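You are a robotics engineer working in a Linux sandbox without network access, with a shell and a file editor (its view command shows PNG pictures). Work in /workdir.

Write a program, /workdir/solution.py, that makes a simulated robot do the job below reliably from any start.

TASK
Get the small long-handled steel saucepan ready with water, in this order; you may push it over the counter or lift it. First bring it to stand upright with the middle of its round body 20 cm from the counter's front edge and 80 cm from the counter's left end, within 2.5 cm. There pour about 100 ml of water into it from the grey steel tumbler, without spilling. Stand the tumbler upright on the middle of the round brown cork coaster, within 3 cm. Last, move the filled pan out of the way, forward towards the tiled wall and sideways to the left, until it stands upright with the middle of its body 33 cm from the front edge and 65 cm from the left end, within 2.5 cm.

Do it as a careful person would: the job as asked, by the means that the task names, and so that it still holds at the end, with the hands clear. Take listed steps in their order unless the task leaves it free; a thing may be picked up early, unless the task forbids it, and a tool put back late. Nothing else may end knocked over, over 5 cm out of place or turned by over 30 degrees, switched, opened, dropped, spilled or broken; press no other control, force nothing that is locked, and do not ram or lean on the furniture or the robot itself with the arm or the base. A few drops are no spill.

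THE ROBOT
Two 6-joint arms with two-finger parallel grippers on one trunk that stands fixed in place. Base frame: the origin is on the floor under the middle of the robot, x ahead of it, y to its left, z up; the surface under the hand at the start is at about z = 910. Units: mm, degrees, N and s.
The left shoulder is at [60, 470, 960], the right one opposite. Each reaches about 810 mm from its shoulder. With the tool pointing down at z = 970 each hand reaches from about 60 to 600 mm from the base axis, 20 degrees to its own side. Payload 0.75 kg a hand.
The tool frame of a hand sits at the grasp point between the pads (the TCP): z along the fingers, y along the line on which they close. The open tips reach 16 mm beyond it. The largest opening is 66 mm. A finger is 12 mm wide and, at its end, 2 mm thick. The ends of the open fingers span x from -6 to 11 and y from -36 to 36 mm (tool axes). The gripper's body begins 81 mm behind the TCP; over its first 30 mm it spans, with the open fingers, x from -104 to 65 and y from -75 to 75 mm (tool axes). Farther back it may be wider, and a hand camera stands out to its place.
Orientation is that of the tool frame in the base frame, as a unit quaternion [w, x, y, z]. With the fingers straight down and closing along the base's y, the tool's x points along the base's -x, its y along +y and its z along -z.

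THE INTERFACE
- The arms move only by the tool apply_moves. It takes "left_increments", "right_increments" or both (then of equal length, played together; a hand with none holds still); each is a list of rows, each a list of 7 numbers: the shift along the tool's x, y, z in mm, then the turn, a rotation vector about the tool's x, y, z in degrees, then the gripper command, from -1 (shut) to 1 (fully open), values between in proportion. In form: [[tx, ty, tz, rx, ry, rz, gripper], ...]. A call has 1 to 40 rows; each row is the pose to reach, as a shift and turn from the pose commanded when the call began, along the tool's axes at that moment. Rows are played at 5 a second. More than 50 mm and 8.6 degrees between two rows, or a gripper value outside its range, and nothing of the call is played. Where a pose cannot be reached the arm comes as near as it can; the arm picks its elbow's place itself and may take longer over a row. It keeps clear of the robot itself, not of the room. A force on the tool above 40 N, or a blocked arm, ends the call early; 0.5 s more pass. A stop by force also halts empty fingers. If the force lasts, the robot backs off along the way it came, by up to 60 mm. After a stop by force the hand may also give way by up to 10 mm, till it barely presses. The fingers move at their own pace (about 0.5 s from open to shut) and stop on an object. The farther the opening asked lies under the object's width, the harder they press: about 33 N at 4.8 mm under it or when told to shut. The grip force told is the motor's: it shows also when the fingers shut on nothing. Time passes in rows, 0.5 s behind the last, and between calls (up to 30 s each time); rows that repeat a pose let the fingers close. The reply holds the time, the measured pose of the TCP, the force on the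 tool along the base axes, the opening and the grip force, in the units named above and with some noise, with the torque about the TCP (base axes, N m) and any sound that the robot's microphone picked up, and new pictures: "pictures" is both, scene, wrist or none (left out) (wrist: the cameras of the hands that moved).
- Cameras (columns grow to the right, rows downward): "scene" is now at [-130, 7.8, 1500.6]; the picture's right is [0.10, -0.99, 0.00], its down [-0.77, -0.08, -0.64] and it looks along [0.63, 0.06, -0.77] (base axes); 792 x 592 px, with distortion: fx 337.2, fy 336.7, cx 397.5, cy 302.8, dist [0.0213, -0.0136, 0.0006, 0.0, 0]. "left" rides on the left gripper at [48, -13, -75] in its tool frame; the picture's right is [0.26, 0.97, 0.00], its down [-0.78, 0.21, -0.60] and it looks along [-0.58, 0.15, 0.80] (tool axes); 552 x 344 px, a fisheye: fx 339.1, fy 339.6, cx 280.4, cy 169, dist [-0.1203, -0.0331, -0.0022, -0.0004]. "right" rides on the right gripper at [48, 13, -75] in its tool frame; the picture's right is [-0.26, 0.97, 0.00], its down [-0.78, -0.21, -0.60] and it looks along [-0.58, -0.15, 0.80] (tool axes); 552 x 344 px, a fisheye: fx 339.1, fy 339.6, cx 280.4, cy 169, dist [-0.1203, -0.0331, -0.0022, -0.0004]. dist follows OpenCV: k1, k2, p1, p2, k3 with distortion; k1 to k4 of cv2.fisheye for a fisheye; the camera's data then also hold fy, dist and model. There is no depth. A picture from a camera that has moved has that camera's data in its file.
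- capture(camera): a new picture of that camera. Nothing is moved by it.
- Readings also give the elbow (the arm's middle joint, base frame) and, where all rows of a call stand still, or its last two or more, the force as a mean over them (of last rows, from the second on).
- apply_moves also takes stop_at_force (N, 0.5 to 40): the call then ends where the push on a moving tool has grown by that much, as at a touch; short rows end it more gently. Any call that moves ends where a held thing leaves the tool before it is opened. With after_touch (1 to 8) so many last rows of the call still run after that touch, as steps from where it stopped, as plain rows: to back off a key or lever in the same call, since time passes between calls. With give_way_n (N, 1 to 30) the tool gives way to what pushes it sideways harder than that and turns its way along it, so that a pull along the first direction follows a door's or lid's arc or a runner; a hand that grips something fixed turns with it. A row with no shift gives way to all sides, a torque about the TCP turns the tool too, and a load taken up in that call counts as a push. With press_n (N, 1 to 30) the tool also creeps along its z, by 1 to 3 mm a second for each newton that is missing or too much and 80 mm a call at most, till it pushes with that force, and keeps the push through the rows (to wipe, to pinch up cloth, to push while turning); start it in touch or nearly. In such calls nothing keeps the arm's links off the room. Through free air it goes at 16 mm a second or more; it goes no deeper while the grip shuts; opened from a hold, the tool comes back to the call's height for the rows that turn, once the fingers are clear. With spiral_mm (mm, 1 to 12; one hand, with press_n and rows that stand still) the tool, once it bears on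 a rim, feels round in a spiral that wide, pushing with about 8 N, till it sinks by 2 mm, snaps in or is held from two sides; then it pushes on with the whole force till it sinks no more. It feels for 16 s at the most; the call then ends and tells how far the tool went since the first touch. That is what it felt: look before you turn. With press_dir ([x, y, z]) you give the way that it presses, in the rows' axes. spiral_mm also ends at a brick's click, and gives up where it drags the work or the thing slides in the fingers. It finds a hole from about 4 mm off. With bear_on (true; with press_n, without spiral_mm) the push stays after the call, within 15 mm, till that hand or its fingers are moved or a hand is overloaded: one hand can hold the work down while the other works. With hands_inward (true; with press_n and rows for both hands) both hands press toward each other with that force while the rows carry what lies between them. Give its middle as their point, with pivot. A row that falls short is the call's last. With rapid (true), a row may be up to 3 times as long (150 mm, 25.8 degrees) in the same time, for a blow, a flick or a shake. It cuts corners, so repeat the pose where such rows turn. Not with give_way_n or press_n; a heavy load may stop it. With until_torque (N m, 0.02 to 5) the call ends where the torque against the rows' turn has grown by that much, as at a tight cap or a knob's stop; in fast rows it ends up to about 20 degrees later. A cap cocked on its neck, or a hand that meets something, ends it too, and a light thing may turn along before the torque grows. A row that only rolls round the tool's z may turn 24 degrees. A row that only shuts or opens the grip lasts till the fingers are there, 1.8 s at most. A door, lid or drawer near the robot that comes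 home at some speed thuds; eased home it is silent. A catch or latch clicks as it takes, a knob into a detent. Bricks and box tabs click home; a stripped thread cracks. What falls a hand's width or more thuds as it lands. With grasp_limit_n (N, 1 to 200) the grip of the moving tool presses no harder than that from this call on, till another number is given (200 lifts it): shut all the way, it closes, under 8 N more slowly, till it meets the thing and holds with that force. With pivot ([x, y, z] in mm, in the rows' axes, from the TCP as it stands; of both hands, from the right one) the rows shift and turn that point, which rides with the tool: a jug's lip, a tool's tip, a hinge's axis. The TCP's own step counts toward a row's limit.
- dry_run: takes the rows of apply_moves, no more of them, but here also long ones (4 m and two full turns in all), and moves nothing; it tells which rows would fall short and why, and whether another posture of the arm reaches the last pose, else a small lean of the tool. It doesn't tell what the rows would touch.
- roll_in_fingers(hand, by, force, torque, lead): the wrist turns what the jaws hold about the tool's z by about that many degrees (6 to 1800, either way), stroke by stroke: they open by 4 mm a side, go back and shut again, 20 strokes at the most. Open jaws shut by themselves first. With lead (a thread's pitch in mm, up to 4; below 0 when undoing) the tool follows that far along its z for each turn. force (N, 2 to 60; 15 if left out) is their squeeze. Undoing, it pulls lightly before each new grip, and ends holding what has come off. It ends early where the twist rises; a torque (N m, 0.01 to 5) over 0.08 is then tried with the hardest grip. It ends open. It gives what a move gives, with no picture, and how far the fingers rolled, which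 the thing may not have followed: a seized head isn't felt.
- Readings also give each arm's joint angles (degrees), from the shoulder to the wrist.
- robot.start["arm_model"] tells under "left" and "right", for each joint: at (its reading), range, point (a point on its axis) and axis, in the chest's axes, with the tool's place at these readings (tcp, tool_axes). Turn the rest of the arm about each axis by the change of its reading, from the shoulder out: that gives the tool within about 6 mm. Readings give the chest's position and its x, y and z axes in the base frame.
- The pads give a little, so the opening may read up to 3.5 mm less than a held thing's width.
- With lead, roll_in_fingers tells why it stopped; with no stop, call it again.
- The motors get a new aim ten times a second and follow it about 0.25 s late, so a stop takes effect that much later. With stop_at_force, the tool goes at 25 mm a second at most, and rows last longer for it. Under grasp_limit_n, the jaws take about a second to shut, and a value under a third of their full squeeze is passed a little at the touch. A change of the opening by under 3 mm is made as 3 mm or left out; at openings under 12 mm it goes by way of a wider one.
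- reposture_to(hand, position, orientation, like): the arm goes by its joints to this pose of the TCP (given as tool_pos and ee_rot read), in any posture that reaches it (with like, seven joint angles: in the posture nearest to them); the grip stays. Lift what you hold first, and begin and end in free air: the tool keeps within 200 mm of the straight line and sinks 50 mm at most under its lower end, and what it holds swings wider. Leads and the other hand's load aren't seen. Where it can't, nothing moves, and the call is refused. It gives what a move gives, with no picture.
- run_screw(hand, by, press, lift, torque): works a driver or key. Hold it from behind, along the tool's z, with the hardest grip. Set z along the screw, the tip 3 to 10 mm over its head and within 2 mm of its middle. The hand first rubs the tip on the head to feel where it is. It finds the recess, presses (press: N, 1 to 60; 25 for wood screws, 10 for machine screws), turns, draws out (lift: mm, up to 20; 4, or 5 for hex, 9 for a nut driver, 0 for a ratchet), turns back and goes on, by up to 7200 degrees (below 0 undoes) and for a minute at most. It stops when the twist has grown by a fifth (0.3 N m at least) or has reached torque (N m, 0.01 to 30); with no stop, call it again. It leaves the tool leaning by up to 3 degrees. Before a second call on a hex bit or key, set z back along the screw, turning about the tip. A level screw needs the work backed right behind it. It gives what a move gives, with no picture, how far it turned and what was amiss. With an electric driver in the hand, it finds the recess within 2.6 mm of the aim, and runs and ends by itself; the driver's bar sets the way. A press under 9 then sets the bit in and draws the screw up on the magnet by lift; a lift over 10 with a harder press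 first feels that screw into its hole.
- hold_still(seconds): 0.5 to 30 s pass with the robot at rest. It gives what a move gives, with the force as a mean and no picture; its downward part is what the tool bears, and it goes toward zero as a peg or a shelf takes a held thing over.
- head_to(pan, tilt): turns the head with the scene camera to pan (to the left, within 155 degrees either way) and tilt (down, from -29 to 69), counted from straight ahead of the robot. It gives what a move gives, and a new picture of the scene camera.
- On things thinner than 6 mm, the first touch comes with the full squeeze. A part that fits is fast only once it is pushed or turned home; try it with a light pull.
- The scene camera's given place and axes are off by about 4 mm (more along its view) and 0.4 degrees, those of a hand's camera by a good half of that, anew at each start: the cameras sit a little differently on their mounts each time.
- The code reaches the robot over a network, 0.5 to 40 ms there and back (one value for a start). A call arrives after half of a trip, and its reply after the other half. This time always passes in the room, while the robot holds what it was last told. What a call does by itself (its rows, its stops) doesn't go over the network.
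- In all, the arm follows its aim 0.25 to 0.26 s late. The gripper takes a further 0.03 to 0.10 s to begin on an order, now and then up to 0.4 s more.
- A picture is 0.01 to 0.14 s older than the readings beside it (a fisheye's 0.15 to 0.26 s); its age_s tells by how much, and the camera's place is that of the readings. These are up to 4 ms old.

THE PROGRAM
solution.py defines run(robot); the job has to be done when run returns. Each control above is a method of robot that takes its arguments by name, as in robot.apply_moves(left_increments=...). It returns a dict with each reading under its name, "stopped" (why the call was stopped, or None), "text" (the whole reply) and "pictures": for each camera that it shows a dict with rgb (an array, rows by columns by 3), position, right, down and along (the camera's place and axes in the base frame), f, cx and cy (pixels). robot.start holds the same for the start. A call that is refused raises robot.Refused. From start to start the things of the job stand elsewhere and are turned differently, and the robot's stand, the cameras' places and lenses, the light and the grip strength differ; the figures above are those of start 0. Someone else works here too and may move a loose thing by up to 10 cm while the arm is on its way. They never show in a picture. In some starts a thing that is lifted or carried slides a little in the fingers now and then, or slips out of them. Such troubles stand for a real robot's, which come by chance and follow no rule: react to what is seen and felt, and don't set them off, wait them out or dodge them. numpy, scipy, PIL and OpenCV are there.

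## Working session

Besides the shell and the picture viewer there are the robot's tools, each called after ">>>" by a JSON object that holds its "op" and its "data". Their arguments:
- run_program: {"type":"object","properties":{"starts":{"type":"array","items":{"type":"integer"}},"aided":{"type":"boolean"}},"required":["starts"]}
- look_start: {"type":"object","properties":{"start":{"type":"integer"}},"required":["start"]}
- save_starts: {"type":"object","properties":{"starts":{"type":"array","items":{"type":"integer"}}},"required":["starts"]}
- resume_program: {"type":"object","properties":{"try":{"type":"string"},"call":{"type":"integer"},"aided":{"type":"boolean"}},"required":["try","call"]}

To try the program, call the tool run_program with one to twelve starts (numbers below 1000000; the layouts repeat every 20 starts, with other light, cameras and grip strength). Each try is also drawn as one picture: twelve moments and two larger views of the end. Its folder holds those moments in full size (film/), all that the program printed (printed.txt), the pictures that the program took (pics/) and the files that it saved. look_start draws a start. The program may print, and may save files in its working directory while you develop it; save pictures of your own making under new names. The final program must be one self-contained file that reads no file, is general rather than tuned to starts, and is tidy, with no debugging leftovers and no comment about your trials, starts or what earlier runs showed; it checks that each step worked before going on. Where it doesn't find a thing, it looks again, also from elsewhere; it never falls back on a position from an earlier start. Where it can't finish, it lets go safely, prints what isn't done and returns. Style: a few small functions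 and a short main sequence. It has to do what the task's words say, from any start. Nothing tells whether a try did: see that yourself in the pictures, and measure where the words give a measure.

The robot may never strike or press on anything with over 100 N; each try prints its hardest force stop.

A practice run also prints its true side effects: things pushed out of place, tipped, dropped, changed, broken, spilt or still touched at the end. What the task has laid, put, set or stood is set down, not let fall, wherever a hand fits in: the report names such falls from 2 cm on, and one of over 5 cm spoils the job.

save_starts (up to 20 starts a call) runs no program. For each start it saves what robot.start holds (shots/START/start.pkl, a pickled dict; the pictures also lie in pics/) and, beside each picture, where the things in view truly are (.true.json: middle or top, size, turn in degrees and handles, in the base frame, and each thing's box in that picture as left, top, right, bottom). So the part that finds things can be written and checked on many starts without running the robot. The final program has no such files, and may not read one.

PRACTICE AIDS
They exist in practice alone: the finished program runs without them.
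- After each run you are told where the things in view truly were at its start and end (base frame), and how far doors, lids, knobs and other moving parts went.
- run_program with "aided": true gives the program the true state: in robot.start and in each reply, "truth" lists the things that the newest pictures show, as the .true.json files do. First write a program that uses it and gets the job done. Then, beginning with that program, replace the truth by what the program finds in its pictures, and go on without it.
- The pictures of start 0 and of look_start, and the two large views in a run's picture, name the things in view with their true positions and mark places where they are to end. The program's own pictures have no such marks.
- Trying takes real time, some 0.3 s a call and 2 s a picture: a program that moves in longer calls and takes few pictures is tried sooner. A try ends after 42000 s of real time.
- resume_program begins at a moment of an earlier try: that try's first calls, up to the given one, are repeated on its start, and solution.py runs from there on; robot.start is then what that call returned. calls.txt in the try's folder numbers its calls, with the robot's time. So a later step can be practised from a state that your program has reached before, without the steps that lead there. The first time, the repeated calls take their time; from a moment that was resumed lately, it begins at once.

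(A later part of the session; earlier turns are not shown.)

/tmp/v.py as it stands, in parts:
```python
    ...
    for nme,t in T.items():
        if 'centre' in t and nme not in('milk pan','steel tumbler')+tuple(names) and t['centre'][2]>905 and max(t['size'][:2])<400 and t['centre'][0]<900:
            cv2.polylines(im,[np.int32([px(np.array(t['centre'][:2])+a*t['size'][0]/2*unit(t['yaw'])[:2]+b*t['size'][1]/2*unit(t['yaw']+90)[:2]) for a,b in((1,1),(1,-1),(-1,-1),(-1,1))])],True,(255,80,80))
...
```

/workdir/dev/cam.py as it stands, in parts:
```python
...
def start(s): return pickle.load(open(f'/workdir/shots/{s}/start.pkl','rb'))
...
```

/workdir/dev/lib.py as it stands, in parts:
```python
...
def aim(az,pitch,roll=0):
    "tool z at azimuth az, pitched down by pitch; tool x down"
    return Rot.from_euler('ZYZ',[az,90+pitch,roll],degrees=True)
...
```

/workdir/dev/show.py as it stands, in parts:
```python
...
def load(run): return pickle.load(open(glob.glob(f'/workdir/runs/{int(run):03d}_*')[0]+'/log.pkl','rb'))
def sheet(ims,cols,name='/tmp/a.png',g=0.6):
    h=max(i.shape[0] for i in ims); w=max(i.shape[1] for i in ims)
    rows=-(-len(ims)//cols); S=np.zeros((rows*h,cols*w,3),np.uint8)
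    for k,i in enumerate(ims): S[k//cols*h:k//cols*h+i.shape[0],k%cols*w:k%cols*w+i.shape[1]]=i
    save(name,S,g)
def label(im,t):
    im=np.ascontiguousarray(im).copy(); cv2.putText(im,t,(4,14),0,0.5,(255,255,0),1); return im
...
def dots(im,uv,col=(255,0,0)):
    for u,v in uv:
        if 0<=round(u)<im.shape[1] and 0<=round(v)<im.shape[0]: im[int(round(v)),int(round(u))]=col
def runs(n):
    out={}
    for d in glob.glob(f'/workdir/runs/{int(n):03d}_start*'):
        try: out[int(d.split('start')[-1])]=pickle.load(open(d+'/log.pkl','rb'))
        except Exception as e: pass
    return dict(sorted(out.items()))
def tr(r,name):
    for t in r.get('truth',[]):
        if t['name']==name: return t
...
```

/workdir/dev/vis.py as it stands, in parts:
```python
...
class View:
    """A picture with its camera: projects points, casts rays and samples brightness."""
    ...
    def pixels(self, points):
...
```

View /tmp/a.png

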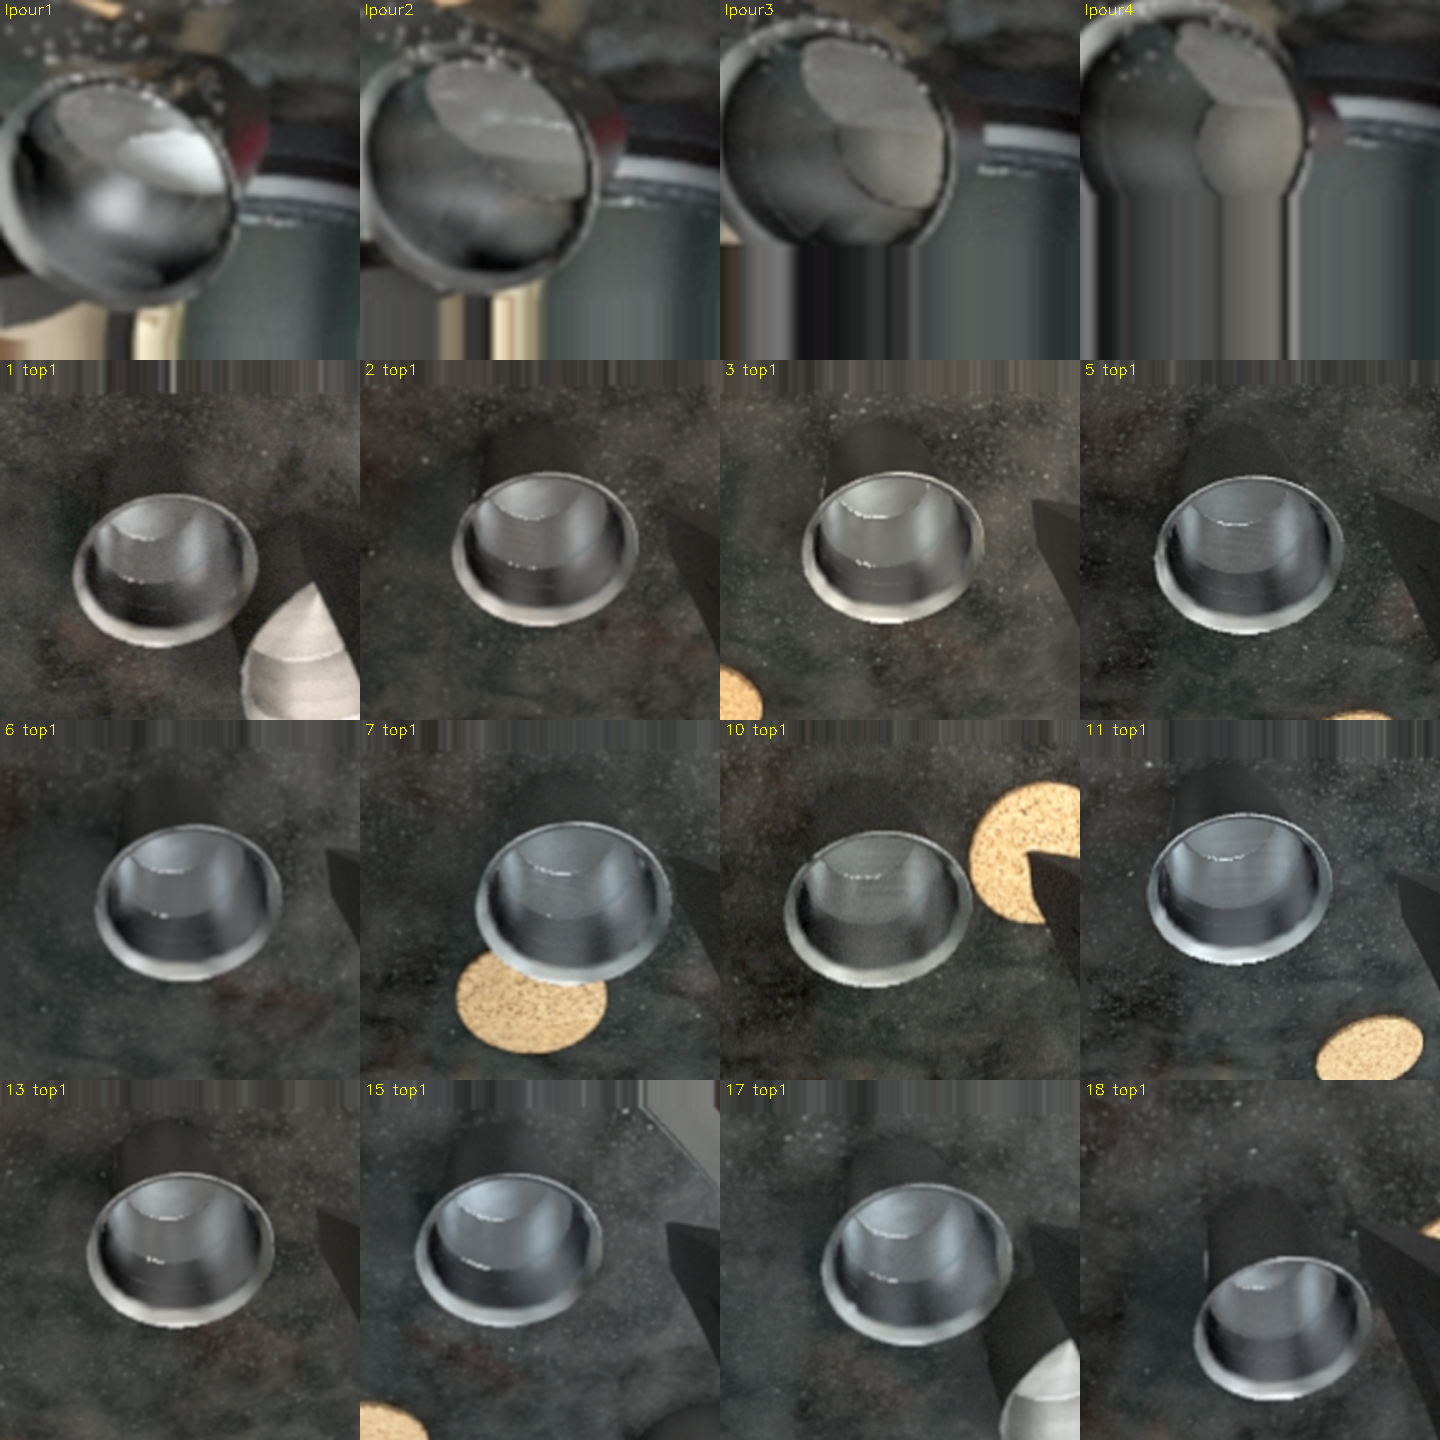

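```bash
cd /workdir/dev; sed -i "s/if 'centre' in t and nme/if 'centre' in t and 'size' in t and 'yaw' in t and nme/" /tmp/v.py; python /tmp/v.py && cp /tmp/a.png /tmp/layouts.png; cp /tmp/v.py layouts.py; python - <<'E'
import pickle,json
s=pickle.load(open('/workdir/shots/0/start.pkl','rb'))
print(json.dumps(s['arm_model']['right']))
print([k for k in s])
E
```

```text
0 280.0 850.0 pan [441.  128.5] cup [ 436. -160.] mat [595. -35.] | DR g1  668 cup  487 mat  690 | DL pan  512 g1  594 g2  613 | path-cup  215 path-mat  143 p2-mat  143 cup-mat  202
1 230.0 900.0 pan [368.  127.5] cup [393. -10.] mat [ 579. -166.] | DR g1  680 cup  568 mat  601 | DL pan  461 g1  523 g2  546 | path-cup  116 path-mat  305 p2-mat  305 cup-mat  243
2 230.0 800.0 pan [369.  217.5] cup [ 358. -249.] mat [ 640. -165.] | DR g1  598 cup  371 mat  655 | DL pan  399 g1  598 g2  594 | path-cup  259 path-mat  267 p2-mat  267 cup-mat  294
3 230.0 800.0 pan [360.   85.5] cup [ 380. -168.] mat [ 623. -189.] | DR g1  598 cup  440 mat  629 | DL pan  488 g1  598 g2  594 | path-cup  175 path-mat  270 p2-mat  270 cup-mat  244
4 230.0 900.0 pan [328.  155.5] cup [ 409. -177.] mat [ 664. -121.] | DR g1  680 cup  456 mat  698 | DL pan  413 g1  523 g2  546 | path-cup  278 path-mat  322 p2-mat  322 cup-mat  261
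5 280.0 850.0 pan [547.   95.5] cup [ 486. -269.] mat [ 716. -111.] | DR g1  668 cup  471 mat  748 | DL pan  614 g1  594 g2  613 | path-cup  319 path-mat  267 p2-mat  284 cup-mat  279
6 280.0 750.0 pan [427.  119.5] cup [ 387. -247.] mat [ 716. -258.] | DR g1  594 cup  396 mat  689 | DL pan  507 g1  668 g2  663 | path-cup  218 path-mat  315 p2-mat  315 cup-mat  329
7 280.0 950.0 pan [429.  290.5] cup [ 505. -160.] mat [ 634. -130.] | DR g1  749 cup  542 mat  667 | DL pan  410 g1  528 g2  576 | path-cup  311 path-mat  320 p2-mat  320 cup-mat  132
8 230.0 800.0 pan [386.  145.5] cup [458. -72.] mat [ 565. -240.] | DR g1  598 cup  563 mat  555 | DL pan  460 g1  598 g2  594 | path-cup   77 path-mat  275 p2-mat  275 cup-mat  199
9 230.0 700.0 pan [344.  106.5] cup [ 437. -335.] mat [ 618. -225.] | DR g1  523 cup  400 mat  609 | DL pan  461 g1  680 g2  653 | path-cup  235 path-mat  226 p2-mat  224 cup-mat  212
10 280.0 750.0 pan [342.  138.5] cup [ 495. -350.] mat [ 505. -237.] | DR g1  594 cup  451 mat  502 | DL pan  435 g1  668 g2  663 | path-cup  300 path-mat  189 p2-mat  189 cup-mat  113
11 230.0 700.0 pan [305.  114.5] cup [ 404. -365.] mat [ 639. -232.] | DR g1  523 cup  360 mat  626 | DL pan  432 g1  680 g2  653 | path-cup  266 path-mat  247 p2-mat  244 cup-mat  270
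12 230.0 800.0 pan [296.  180.5] cup [ 490. -239.] mat [ 635. -244.] | DR g1  598 cup  488 mat  618 | DL pan  374 g1  598 g2  594 | path-cup  246 path-mat  319 p2-mat  319 cup-mat  145
13 330.0 700.0 pan [437.   20.5] cup [ 426. -209.] mat [ 760. -234.] | DR g1  598 cup  450 mat  739 | DL pan  587 g1  739 g2  732 | path-cup  151 path-mat  266 p2-mat  262 cup-mat  335
14 230.0 700.0 pan [382.   67.5] cup [ 445. -251.] mat [ 636. -248.] | DR g1  523 cup  443 mat  617 | DL pan  515 g1  680 g2  653 | path-cup  152 path-mat  254 p2-mat  253 cup-mat  191
15 230.0 850.0 pan [405.  232.5] cup [ 316. -100.] mat [573. -20.] | DR g1  638 cup  450 mat  682 | DL pan  419 g1  560 g2  568 | path-cup  188 path-mat  159 p2-mat  154 cup-mat  269
16 230.0 700.0 pan [305.   92.5] cup [ 406. -225.] mat [ 612. -389.] | DR g1  523 cup  424 mat  558 | DL pan  450 g1  680 g2  653 | path-cup  127 path-mat  342 p2-mat  342 cup-mat  263
17 230.0 950.0 pan [355.  178.5] cup [352.   8.] mat [ 652. -100.] | DR g1  722 cup  560 mat  698 | DL pan  415 g1  489 g2  528 | path-cup  160 path-mat  334 p2-mat  334 cup-mat  319
18 280.0 950.0 pan [421.  372.5] cup [ 567. -136.] mat [555.   6.] | DR g1  749 cup  607 mat  687 | DL pan  374 g1  528 g2  576 | path-cup  299 path-mat  162 p2-mat  162 cup-mat  143
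19 330.0 700.0 pan [447.   87.5] cup [ 509. -277.] mat [ 705. -291.] | DR g1  598 cup  489 mat  669 | DL pan  544 g1  739 g2  732 | path-cup  178 path-mat  259 p2-mat  259 cup-mat  196
{"at": [0.01, -19.26, 0.0, 90.75, -0.07, 108.92, 0.17], "range": [[-175.0, 175.0], [-104.0, 70.0], [0.0, 0.0], [2.0, 178.0], [-175.0, 175.0], [-105.0, 126.0], [-175.0, 175.0]], "point": [[60.0, -470.0, -48.1], [60.0, -470.0, 0.0], [60.0, -470.0, 0.0], [17.2, -470.0, 302.8], [206.9, -470.0, 366.4], [301.7, -470.0, 398.1], [301.0, -470.1, 293.4]], "axis": [[0.0, 0.0, 1.0], [-0.0001, 1.0, 0.0], [0.0, 0.0, 0.0], [-0.0001, 1.0, 0.0], [0.9483, 0.0001, 0.3175], [0.0003, 1.0, -0.0012], [-0.0071, -0.0012, -1.0]], "slides": [false, false, false, false, false, false, false], "tcp": [300.4, -470.2, 198.4], "tool_axes": [[-1.0, 0.004, 0.0063], [0.004, 1.0, -0.0012], [-0.0063, -0.0012, -1.0]]}
['stopped', 'text', 'time_s', 'left_tool_pos', 'left_ee_rot', 'left_wrist_force', 'left_torque', 'left_opening', 'left_grasp_force', 'left_joint angles', 'left_elbow', 'right_tool_pos', 'right_ee_rot', 'right_wrist_force', 'right_torque', 'right_opening', 'right_grasp_force', 'right_joint angles', 'right_elbow', 'chest position', 'chest axes', 'head pan, tilt', 'pictures', 'arm_model']
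```

View /tmp/layouts.png

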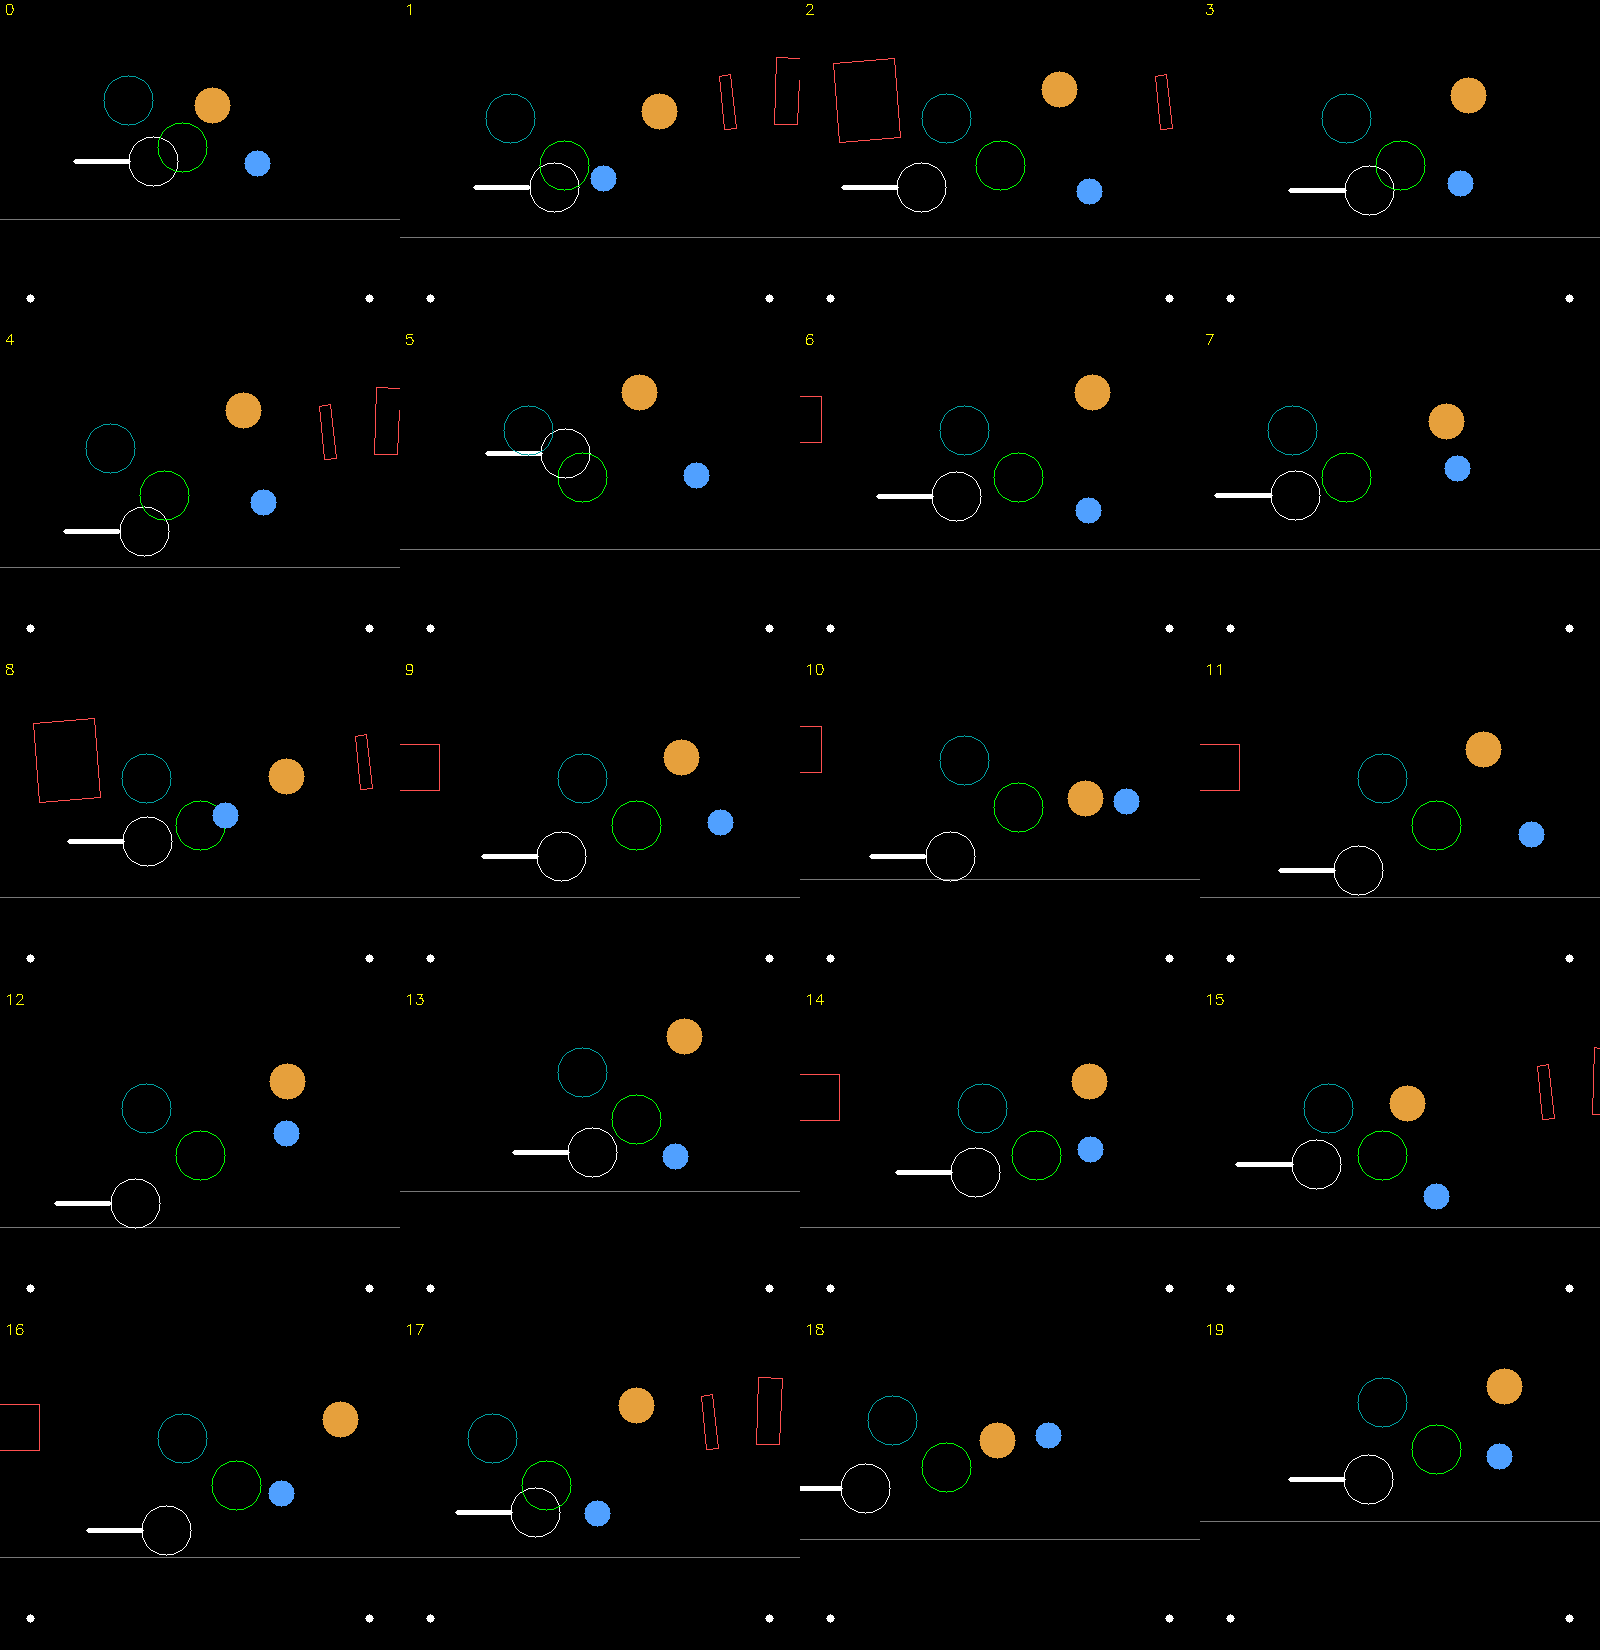

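```bash
cd /workdir/dev; cat > kin.py <<'E'
import numpy as np
from scipy.spatial.transform import Rotation as Rot
from lib import aim,unit
L1,L2,L3=305.8,300.,200.
def ik(p,r,side='right'):
    S=np.array([60,470 if side=='left' else -470,960.])
    w=np.array(p)-r.apply([0,0,L3])-S
    az=np.arctan2(w[1],w[0]); h=np.hypot(w[0],w[1]); d=np.linalg.norm(w)
    if d>L1+L2: return None
    el=np.arctan2(w[2],h)
    a2=np.arccos((d*d+L2*L2-L1*L1)/(2*d*L2)); a1=np.arccos((d*d+L1*L1-L2*L2)/(2*d*L1))
    fp=a2-el  # forearm pitch down
    F=Rot.from_euler('ZY',[az,np.pi/2+fp])
    e=(F.inv()*r).as_euler('ZYZ',degrees=True)
    return dict(d=round(d),az=round(np.degrees(az),1),sh=round(90-np.degrees(el+a1)-11.3,1),el=round(np.degrees(a1+a2)+11.3,1),fp=round(np.degrees(fp),1),w=e.round(1))
if __name__=='__main__':
    import warnings; warnings.simplefilter('ignore')
    from show import *
    for t,r in load(7)[5:18]:
        q=r['right_ee_rot']; print(t,r['right_joint angles'],ik(r['right_tool_pos'],Rot.from_quat([*q[1:],q[0]])))
    for psi in (0,-20,20):
      print('psi',psi)
      for h in (40,80,150):
        print(h,[ (D,k['d'],*map(int,k['w'][:2])) for D in range(290,770,60) if (k:=ik(np.array([60+D,-470,910+h]),aim(psi,28)))])
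E
python kin.py | sed 's/np.float64//g'
```

```text
top [39.5, 20.4, 0.0, 60.3, -0.4, 97.7, 0.0] {'d': 551, 'az': (39.5), 'sh': (20.3), 'el': (60.4), 'fp': (-9.3), 'w': array([-0.4, 97.7,  0. ])}
p30 [39.3, -19.1, 0.0, 142.3, 0.2, -1.9, -0.6] {'d': 251, 'az': (39.3), 'sh': (-19.2), 'el': (142.4), 'fp': (33.2), 'w': array([ 178.9,    1.9, -179.1])}
pre [39.0, -6.0, 0.0, 142.4, -0.3, -19.8, -0.4] {'d': 250, 'az': (38.9), 'sh': (-6.1), 'el': (142.5), 'fp': (46.4), 'w': array([179.3,  19.8, 180. ])}
settle [39.1, -4.6, 0.0, 142.1, -0.3, -21.2, 0.1] {'d': 251, 'az': (39.1), 'sh': (-4.8), 'el': (142.3), 'fp': (47.5), 'w': array([ 179.9,   21.3, -180. ])}
settle [39.0, -4.4, 0.0, 142.1, -2.3, -21.7, 1.9] {'d': 252, 'az': (39.0), 'sh': (-4.6), 'el': (142.2), 'fp': (47.6), 'w': array([ 177.8,   21.7, -178.1])}
settle [38.8, -4.1, 0.0, 142.0, -2.8, -22.0, 2.2] {'d': 252, 'az': (38.9), 'sh': (-4.2), 'el': (142.1), 'fp': (48.0), 'w': array([ 177.6,   22.1, -178. ])}
in1 [38.8, 1.5, 0.0, 135.2, -3.1, -21.1, 2.5] {'d': 284, 'az': (38.8), 'sh': (1.4), 'el': (135.4), 'fp': (46.8), 'w': array([ 176.8,   21.2, -177.4])}
in2 [38.8, 7.1, 0.0, 127.2, -3.1, -18.5, 2.5] {'d': 321, 'az': (38.8), 'sh': (7.0), 'el': (127.3), 'fp': (44.3), 'w': array([ 176.9,   18.6, -177.4])}
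grip [38.8, 7.2, 0.0, 127.1, -2.9, -18.6, 2.3] {'d': 321, 'az': (38.8), 'sh': (7.1), 'el': (127.2), 'fp': (44.3), 'w': array([ 177. ,   18.7, -177.5])}
lift [39.6, -4.1, 0.0, 114.9, 0.8, 7.3, -1.0] {'d': 374, 'az': (39.6), 'sh': (-4.3), 'el': (115.0), 'fp': (20.8), 'w': array([ 0.6,  7.2, -0.8])}
wait [47.7, 50.5, 0.0, 38.3, -1.3, 17.8, -4.1] {'d': 589, 'az': (47.7), 'sh': (50.4), 'el': (38.5), 'fp': (-1.1), 'w': array([-1.8, 17.6, -3.5])}
over [49.5, 49.3, 0.0, 45.5, -0.8, 12.7, -15.2] {'d': 579, 'az': (49.5), 'sh': (49.2), 'el': (45.6), 'fp': (4.8), 'w': array([ -0.3,  12.7, -15.7])}
pour1 [51.7, 43.1, 0.0, 58.4, -18.8, 2.5, -37.5] {'d': 555, 'az': (51.7), 'sh': (42.9), 'el': (58.6), 'fp': (11.6), 'w': array([-17.4,   2.4, -38.8])}
psi 0
40 [(290, 141, -180, 14), (350, 193, -180, 19), (410, 248, -180, 19), (470, 305, -180, 16), (530, 363, -180, 12), (590, 422, -180, 7), (650, 481, 0, 0), (710, 540, 0, 9)]
80 [(290, 168, -180, 0), (350, 213, -180, 7), (410, 264, -180, 9), (470, 318, -180, 8), (530, 374, -180, 5), (590, 432, -180, 0), (650, 489, 0, 6), (710, 548, 0, 15)]
150 [(290, 225, 0, 18), (350, 260, 0, 10), (410, 303, 0, 6), (470, 352, 0, 6), (530, 403, 0, 7), (590, 457, 0, 11), (650, 512, 0, 17), (710, 568, 0, 27)]
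psi -20
40 [(290, 161, -99, 40), (350, 211, -109, 35), (410, 265, -113, 32), (470, 321, -111, 29), (530, 378, -105, 26), (590, 436, -95, 24), (650, 495, -78, 24), (710, 554, -58, 27)]
80 [(290, 185, -83, 39), (350, 230, -93, 33), (410, 280, -98, 29), (470, 334, -97, 27), (530, 389, -91, 25), (590, 446, -81, 24), (650, 503, -66, 26), (710, 561, -49, 30)]
150 [(290, 238, -63, 45), (350, 274, -68, 35), (410, 318, -71, 31), (470, 366, -70, 29), (530, 417, -66, 28), (590, 470, -59, 29), (650, 525, -49, 32), (710, 581, -37, 39)]
psi 20
40 [(290, 161, 99, 40), (350, 211, 109, 35), (410, 265, 113, 32), (470, 321, 111, 29), (530, 378, 105, 26), (590, 436, 95, 24), (650, 495, 78, 24), (710, 554, 58, 27)]
80 [(290, 185, 83, 39), (350, 230, 93, 33), (410, 280, 98, 29), (470, 334, 97, 27), (530, 389, 91, 25), (590, 446, 81, 24), (650, 503, 66, 26), (710, 561, 49, 30)]
150 [(290, 238, 63, 45), (350, 274, 68, 35), (410, 318, 71, 31), (470, 366, 70, 29), (530, 417, 66, 28), (590, 470, 59, 29), (650, 525, 49, 32), (710, 581, 37, 39)]
```

```bash
cd /workdir/dev; cat > /tmp/v.py <<'E'
import sys; sys.path.insert(0,'/workdir/dev')
from show import *
ims=[]
for s,L in runs(6).items():
    if s in (1,10,18): continue
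    for t,r in L:
        if t in('s65',) and 'right' in r.get('pictures',{}):
            ims.append(label(r['pictures']['right']['rgb'][:,40:512],f'{s} {t}'))
for s,L in runs(6).items():
    if s in (0,2,3,5):
      for t,r in L:
        if t in('s110',) and 'right' in r.get('pictures',{}):
            ims.append(label(r['pictures']['right']['rgb'][:,40:512],f'{s} {t}'))
sheet(ims,3,g=0.7)
E
python /tmp/v.py
```

```text
(no output)
```

View /tmp/a.png

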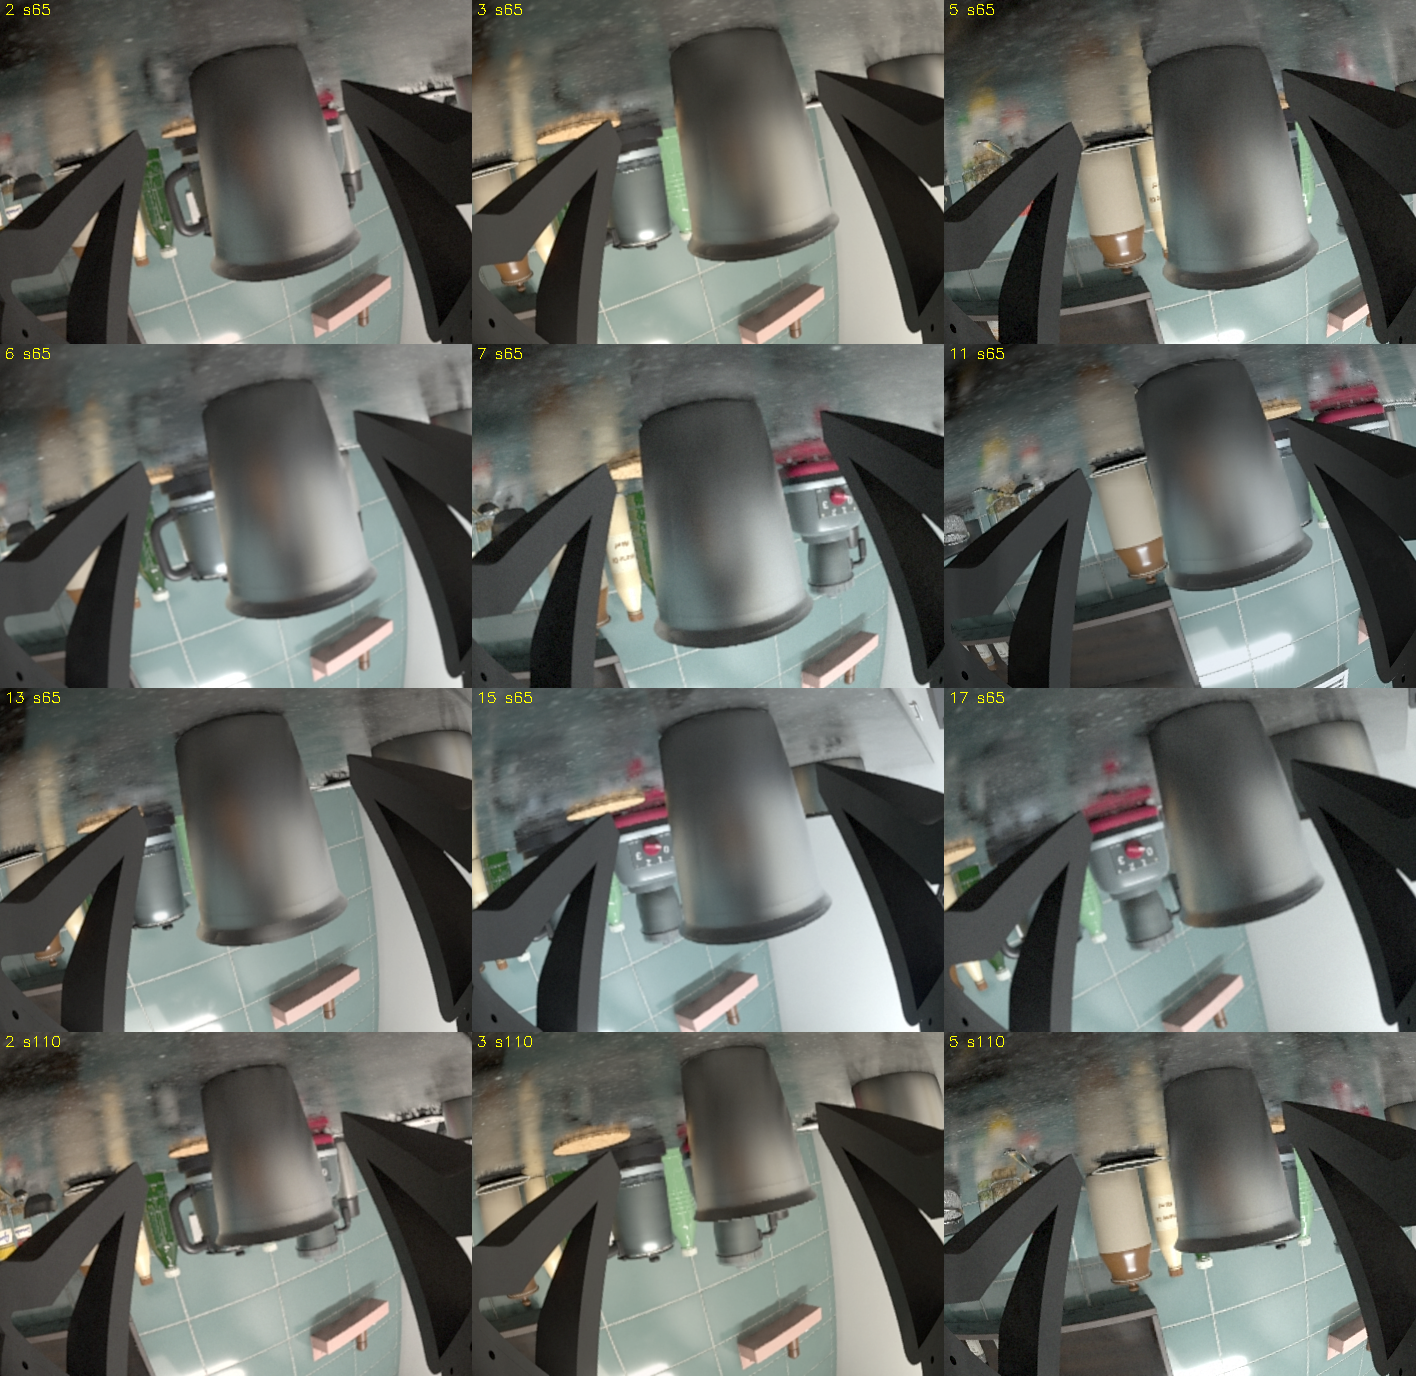

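```bash
cd /workdir/dev; cat > vis2.py <<'E'
from vis import *
import time
def sample(self, points, image=None):
    at = self.pixels(points).astype(np.float32)
    image = self.grey if image is None else image
    flat = cv2.remap(image, at.reshape(-1, at.shape[-2], 2), None, cv2.INTER_LINEAR, borderValue=(np.nan,) * 3)
    return flat.reshape(at.shape[:-1] + image.shape[2:])
View.sample = sample

def unit(v): return v / np.linalg.norm(v, axis=-1, keepdims=True)

def search(score, spread, wide, fine, rounds=24, n=300):
    rng = np.random.default_rng(0)
    mean, scatter = np.zeros(len(spread)), np.diag(np.square(spread))
    for width in np.geomspace(wide, fine, rounds):
        tries = rng.multivariate_normal(mean, scatter, n)
        best = tries[score(tries, width).argsort()[-n // 12:]]
        scatter = (scatter + (best - mean).T @ (best - mean) / len(best)) / 2
        mean = best.mean(0)
    return mean, score(mean[None], fine)[0]

def cup_frame(view, centre, tries):
    """tries: shift x y z, lean x y"""
    middle = centre + tries[:, None, :3]
    axis = unit(np.c_[tries[:, 3:5], np.ones(len(tries))])[:, None]
    side = unit(np.cross(axis, view.eye - middle))
    return middle, axis, np.cross(side, axis), side

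PROF=dict(r0=27.25,k=0.0625,rb=26.5,rr=37.5,H=93.,hb=0.)
def outline(view, centre, tries, hg=40., P=PROF):
    middle, axis, near, side = cup_frame(view, centre, tries)
    wall = np.linspace(6, 82, 20); arc = np.radians(np.linspace(-60, 60, 16))
    h = np.r_[wall, wall, 0 * arc+P['hb'], 0 * arc + P['H']][:, None]
    r = np.r_[P['r0'] + P['k'] * wall, P['r0'] + P['k'] * wall, 0 * arc + P['rb'], 0 * arc + P['rr']][:, None]
    far = np.linalg.norm((view.eye - centre)[:2])
    graze = np.arccos(r[:20, 0] / far)
    a = np.r_[graze, -graze, arc, arc][:, None]
    out = near * np.cos(a) + side * np.sin(a)
    points = middle + axis * (h - hg) + out * r
    out[:, 40:56], out[:, 56:] = -axis, axis
    return points, out

def edge_score(view, points, out, width, cap=20):
    a, b, c = (view.sample(points + out * width * k, view.rgb) for k in (1, -1, -3))
    step = lambda d: np.nan_to_num(np.abs(d).mean(-1))
    f = lambda s: s / (s + cap)
    return (f(step(a - b)) - f(step(b - c))).mean(1)

def sight_cup(view, centre, spread=(10,10,8,.04,.04), **k):
    fit, s = search(lambda t, w: edge_score(view, *outline(view, centre, t), w), spread, 5., 0.7, **k)
    return fit, s
E
cat > t6.py <<'E'
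from show import *
from vis2 import *
ims=[]
rng=np.random.default_rng(1)
for s,L in runs(6).items():
    if s in (1,10,18): continue
    for t,r in L:
        if t in('s65','s110') and 'right' in r.get('pictures',{}):
            v=View(r['pictures']['right']); c=np.array(tr(r,'steel tumbler')['centre'],float); c[2]=950
            t0=time.time(); fit,sc=sight_cup(v,c); dt=time.time()-t0
            E=[];S=[]
            for k in range(6):
                d=rng.normal(0,8,3)*[1,1,.5]; f2,s2=sight_cup(v,c+d); E.append(np.linalg.norm(f2[:3]+d-fit[:3])); S.append(s2)
            bad=[sight_cup(v,c+d)[1] for d in ([0,70,0],[0,-70,0],[70,0,0],[50,-50,0])]
            print(s,t,fit[:3],np.degrees(fit[3:]),round(sc,2),'%.1fs'%dt,np.array(E),np.round(100*np.array(S)),np.round(100*np.array(bad)))
            if t=='s65':
                im=r['pictures']['right']['rgb'].copy(); dots(im,v.pixels(outline(v,c,fit[None])[0][0]))
                ims.append(label(cv2.resize(im[:300,170:450],None,fx=1.7,fy=1.7),f'{s} {t}'))
sheet(ims,3,g=0.7)
E
python t6.py
```

```text
2 s110 [14.7 11.  -0.1] [-2.3  0. ] 0.22 0.2s [0.1 0.1 0.  0.  0.  0.1] [22. 21. 21. 21. 21. 22.] [ 9. 14.  7. 14.]
2 s65 [11.3 10.4  1. ] [-0.5  0.4] 0.23 0.1s [0.1 0.  0.7 0.  0.1 0.1] [23. 23. 24. 23. 24. 24.] [ 7. 14. 15. 15.]
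3 s110 [ 3.  15.  -0.9] [-6.8 -9.6] 0.18 0.1s [0.8 0.3 0.5 0.2 0.2 7.8] [18. 18. 18. 18. 18. 18.] [17. 12. 11. 10.]
3 s65 [ 9.2 13.  -2.6] [-3.1 -4.4] 0.2 0.1s [0.7 6.5 6.5 6.4 6.4 7. ] [21. 22. 22. 22. 22. 21.] [ 7.  9. 13. 19.]
5 s110 [ 4.1 15.8  7.2] [-5.8 -4.4] 0.27 0.1s [0.1 0.1 0.1 0.  0.  0. ] [27. 28. 28. 27. 27. 27.] [28. 13. 10. 19.]
5 s65 [ 4.  12.7  5.6] [-3.5 -3. ] 0.28 0.1s [0.2 0.5 0.1 0.1 1.4 1.3] [27. 27. 27. 28. 27. 27.] [ 7. 13. 35. 13.]
6 s110 [ 9.9 14.1 -1.4] [0.3 1.4] 0.2 0.1s [0.1 0.3 0.3 0.2 0.4 0.2] [20. 20. 21. 20. 21. 20.] [21. 10.  9. 11.]
6 s65 [ 3.7 15.9  1.5] [-4.2 -3. ] 0.21 0.1s [0.7 0.1 0.9 1.2 0.3 1. ] [21. 21. 20. 22. 21. 22.] [22. 13.  7.  2.]
7 s110 [15.9 -7.1  5.9] [1. 1.] 0.18 0.1s [0.1 0.4 4.9 4.9 0.1 0.1] [18. 18. 18. 18. 18. 18.] [ 7.  9. 11. 18.]
7 s65 [11.  -8.9  7. ] [-8.1 -0. ] 0.2 0.1s [0.2 0.2 0.2 7.4 0.1 0.2] [20. 20. 19. 18. 20. 19.] [ 6. 10.  7. 10.]
11 s110 [ 14.8   6.4 -14.9] [-4.   1.8] 0.27 0.1s [ 0.   0.2  0.   0.6 41.4  0. ] [27. 27. 27. 27. 11. 27.] [ 4.  9. 30. 17.]
11 s65 [ 12.1  13.4 -13. ] [-1.5  2.3] 0.23 0.1s [12.6  1.1  0.1  0.2  0.   6.1] [32. 23. 23. 23. 23. 20.] [12. 11.  6.  9.]
13 s110 [ 2.9 -2.7 -4.6] [-12.1  -9.5] 0.18 0.1s [ 5.3  0.1  5.3 14.9 15.2  0.2] [17. 18. 17. 19. 19. 18.] [10. 11. 19. 11.]
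13 s65 [12.1  6.4 -8.6] [-0.5  0.3] 0.19 0.1s [0.2 0.1 0.1 6.3 6.3 6.3] [18. 19. 19. 20. 20. 20.] [13. 13. 20. 11.]
15 s110 [ 10.3  10.8 -16.1] [-1.7 -1.8] 0.21 0.1s [13.7 13.7 13.6 13.7 13.8 13.5] [23. 23. 23. 23. 23. 23.] [ 8.  8. 19. 12.]
15 s65 [  4.8  13.  -13.9] [2.  2.9] 0.2 0.1s [ 7.  24.9  0.   0.3  6.9  0.1] [18.  7. 21. 21. 17. 21.] [19.  7. 12. 15.]
17 s110 [-0.6 20.   0.6] [-3.7  0.1] 0.23 0.1s [ 0.1  0.1  0.  14.1  0.1  0. ] [24. 23. 24. 23. 24. 24.] [23. 20. 16. 11.]
17 s65 [-2.5 26.7  1.4] [-1.6  7.7] 0.15 0.1s [0.2 2.3 0.2 0.2 2.1 0.1] [15. 15. 15. 15. 15. 15.] [15.  7. 10. 10.]
```

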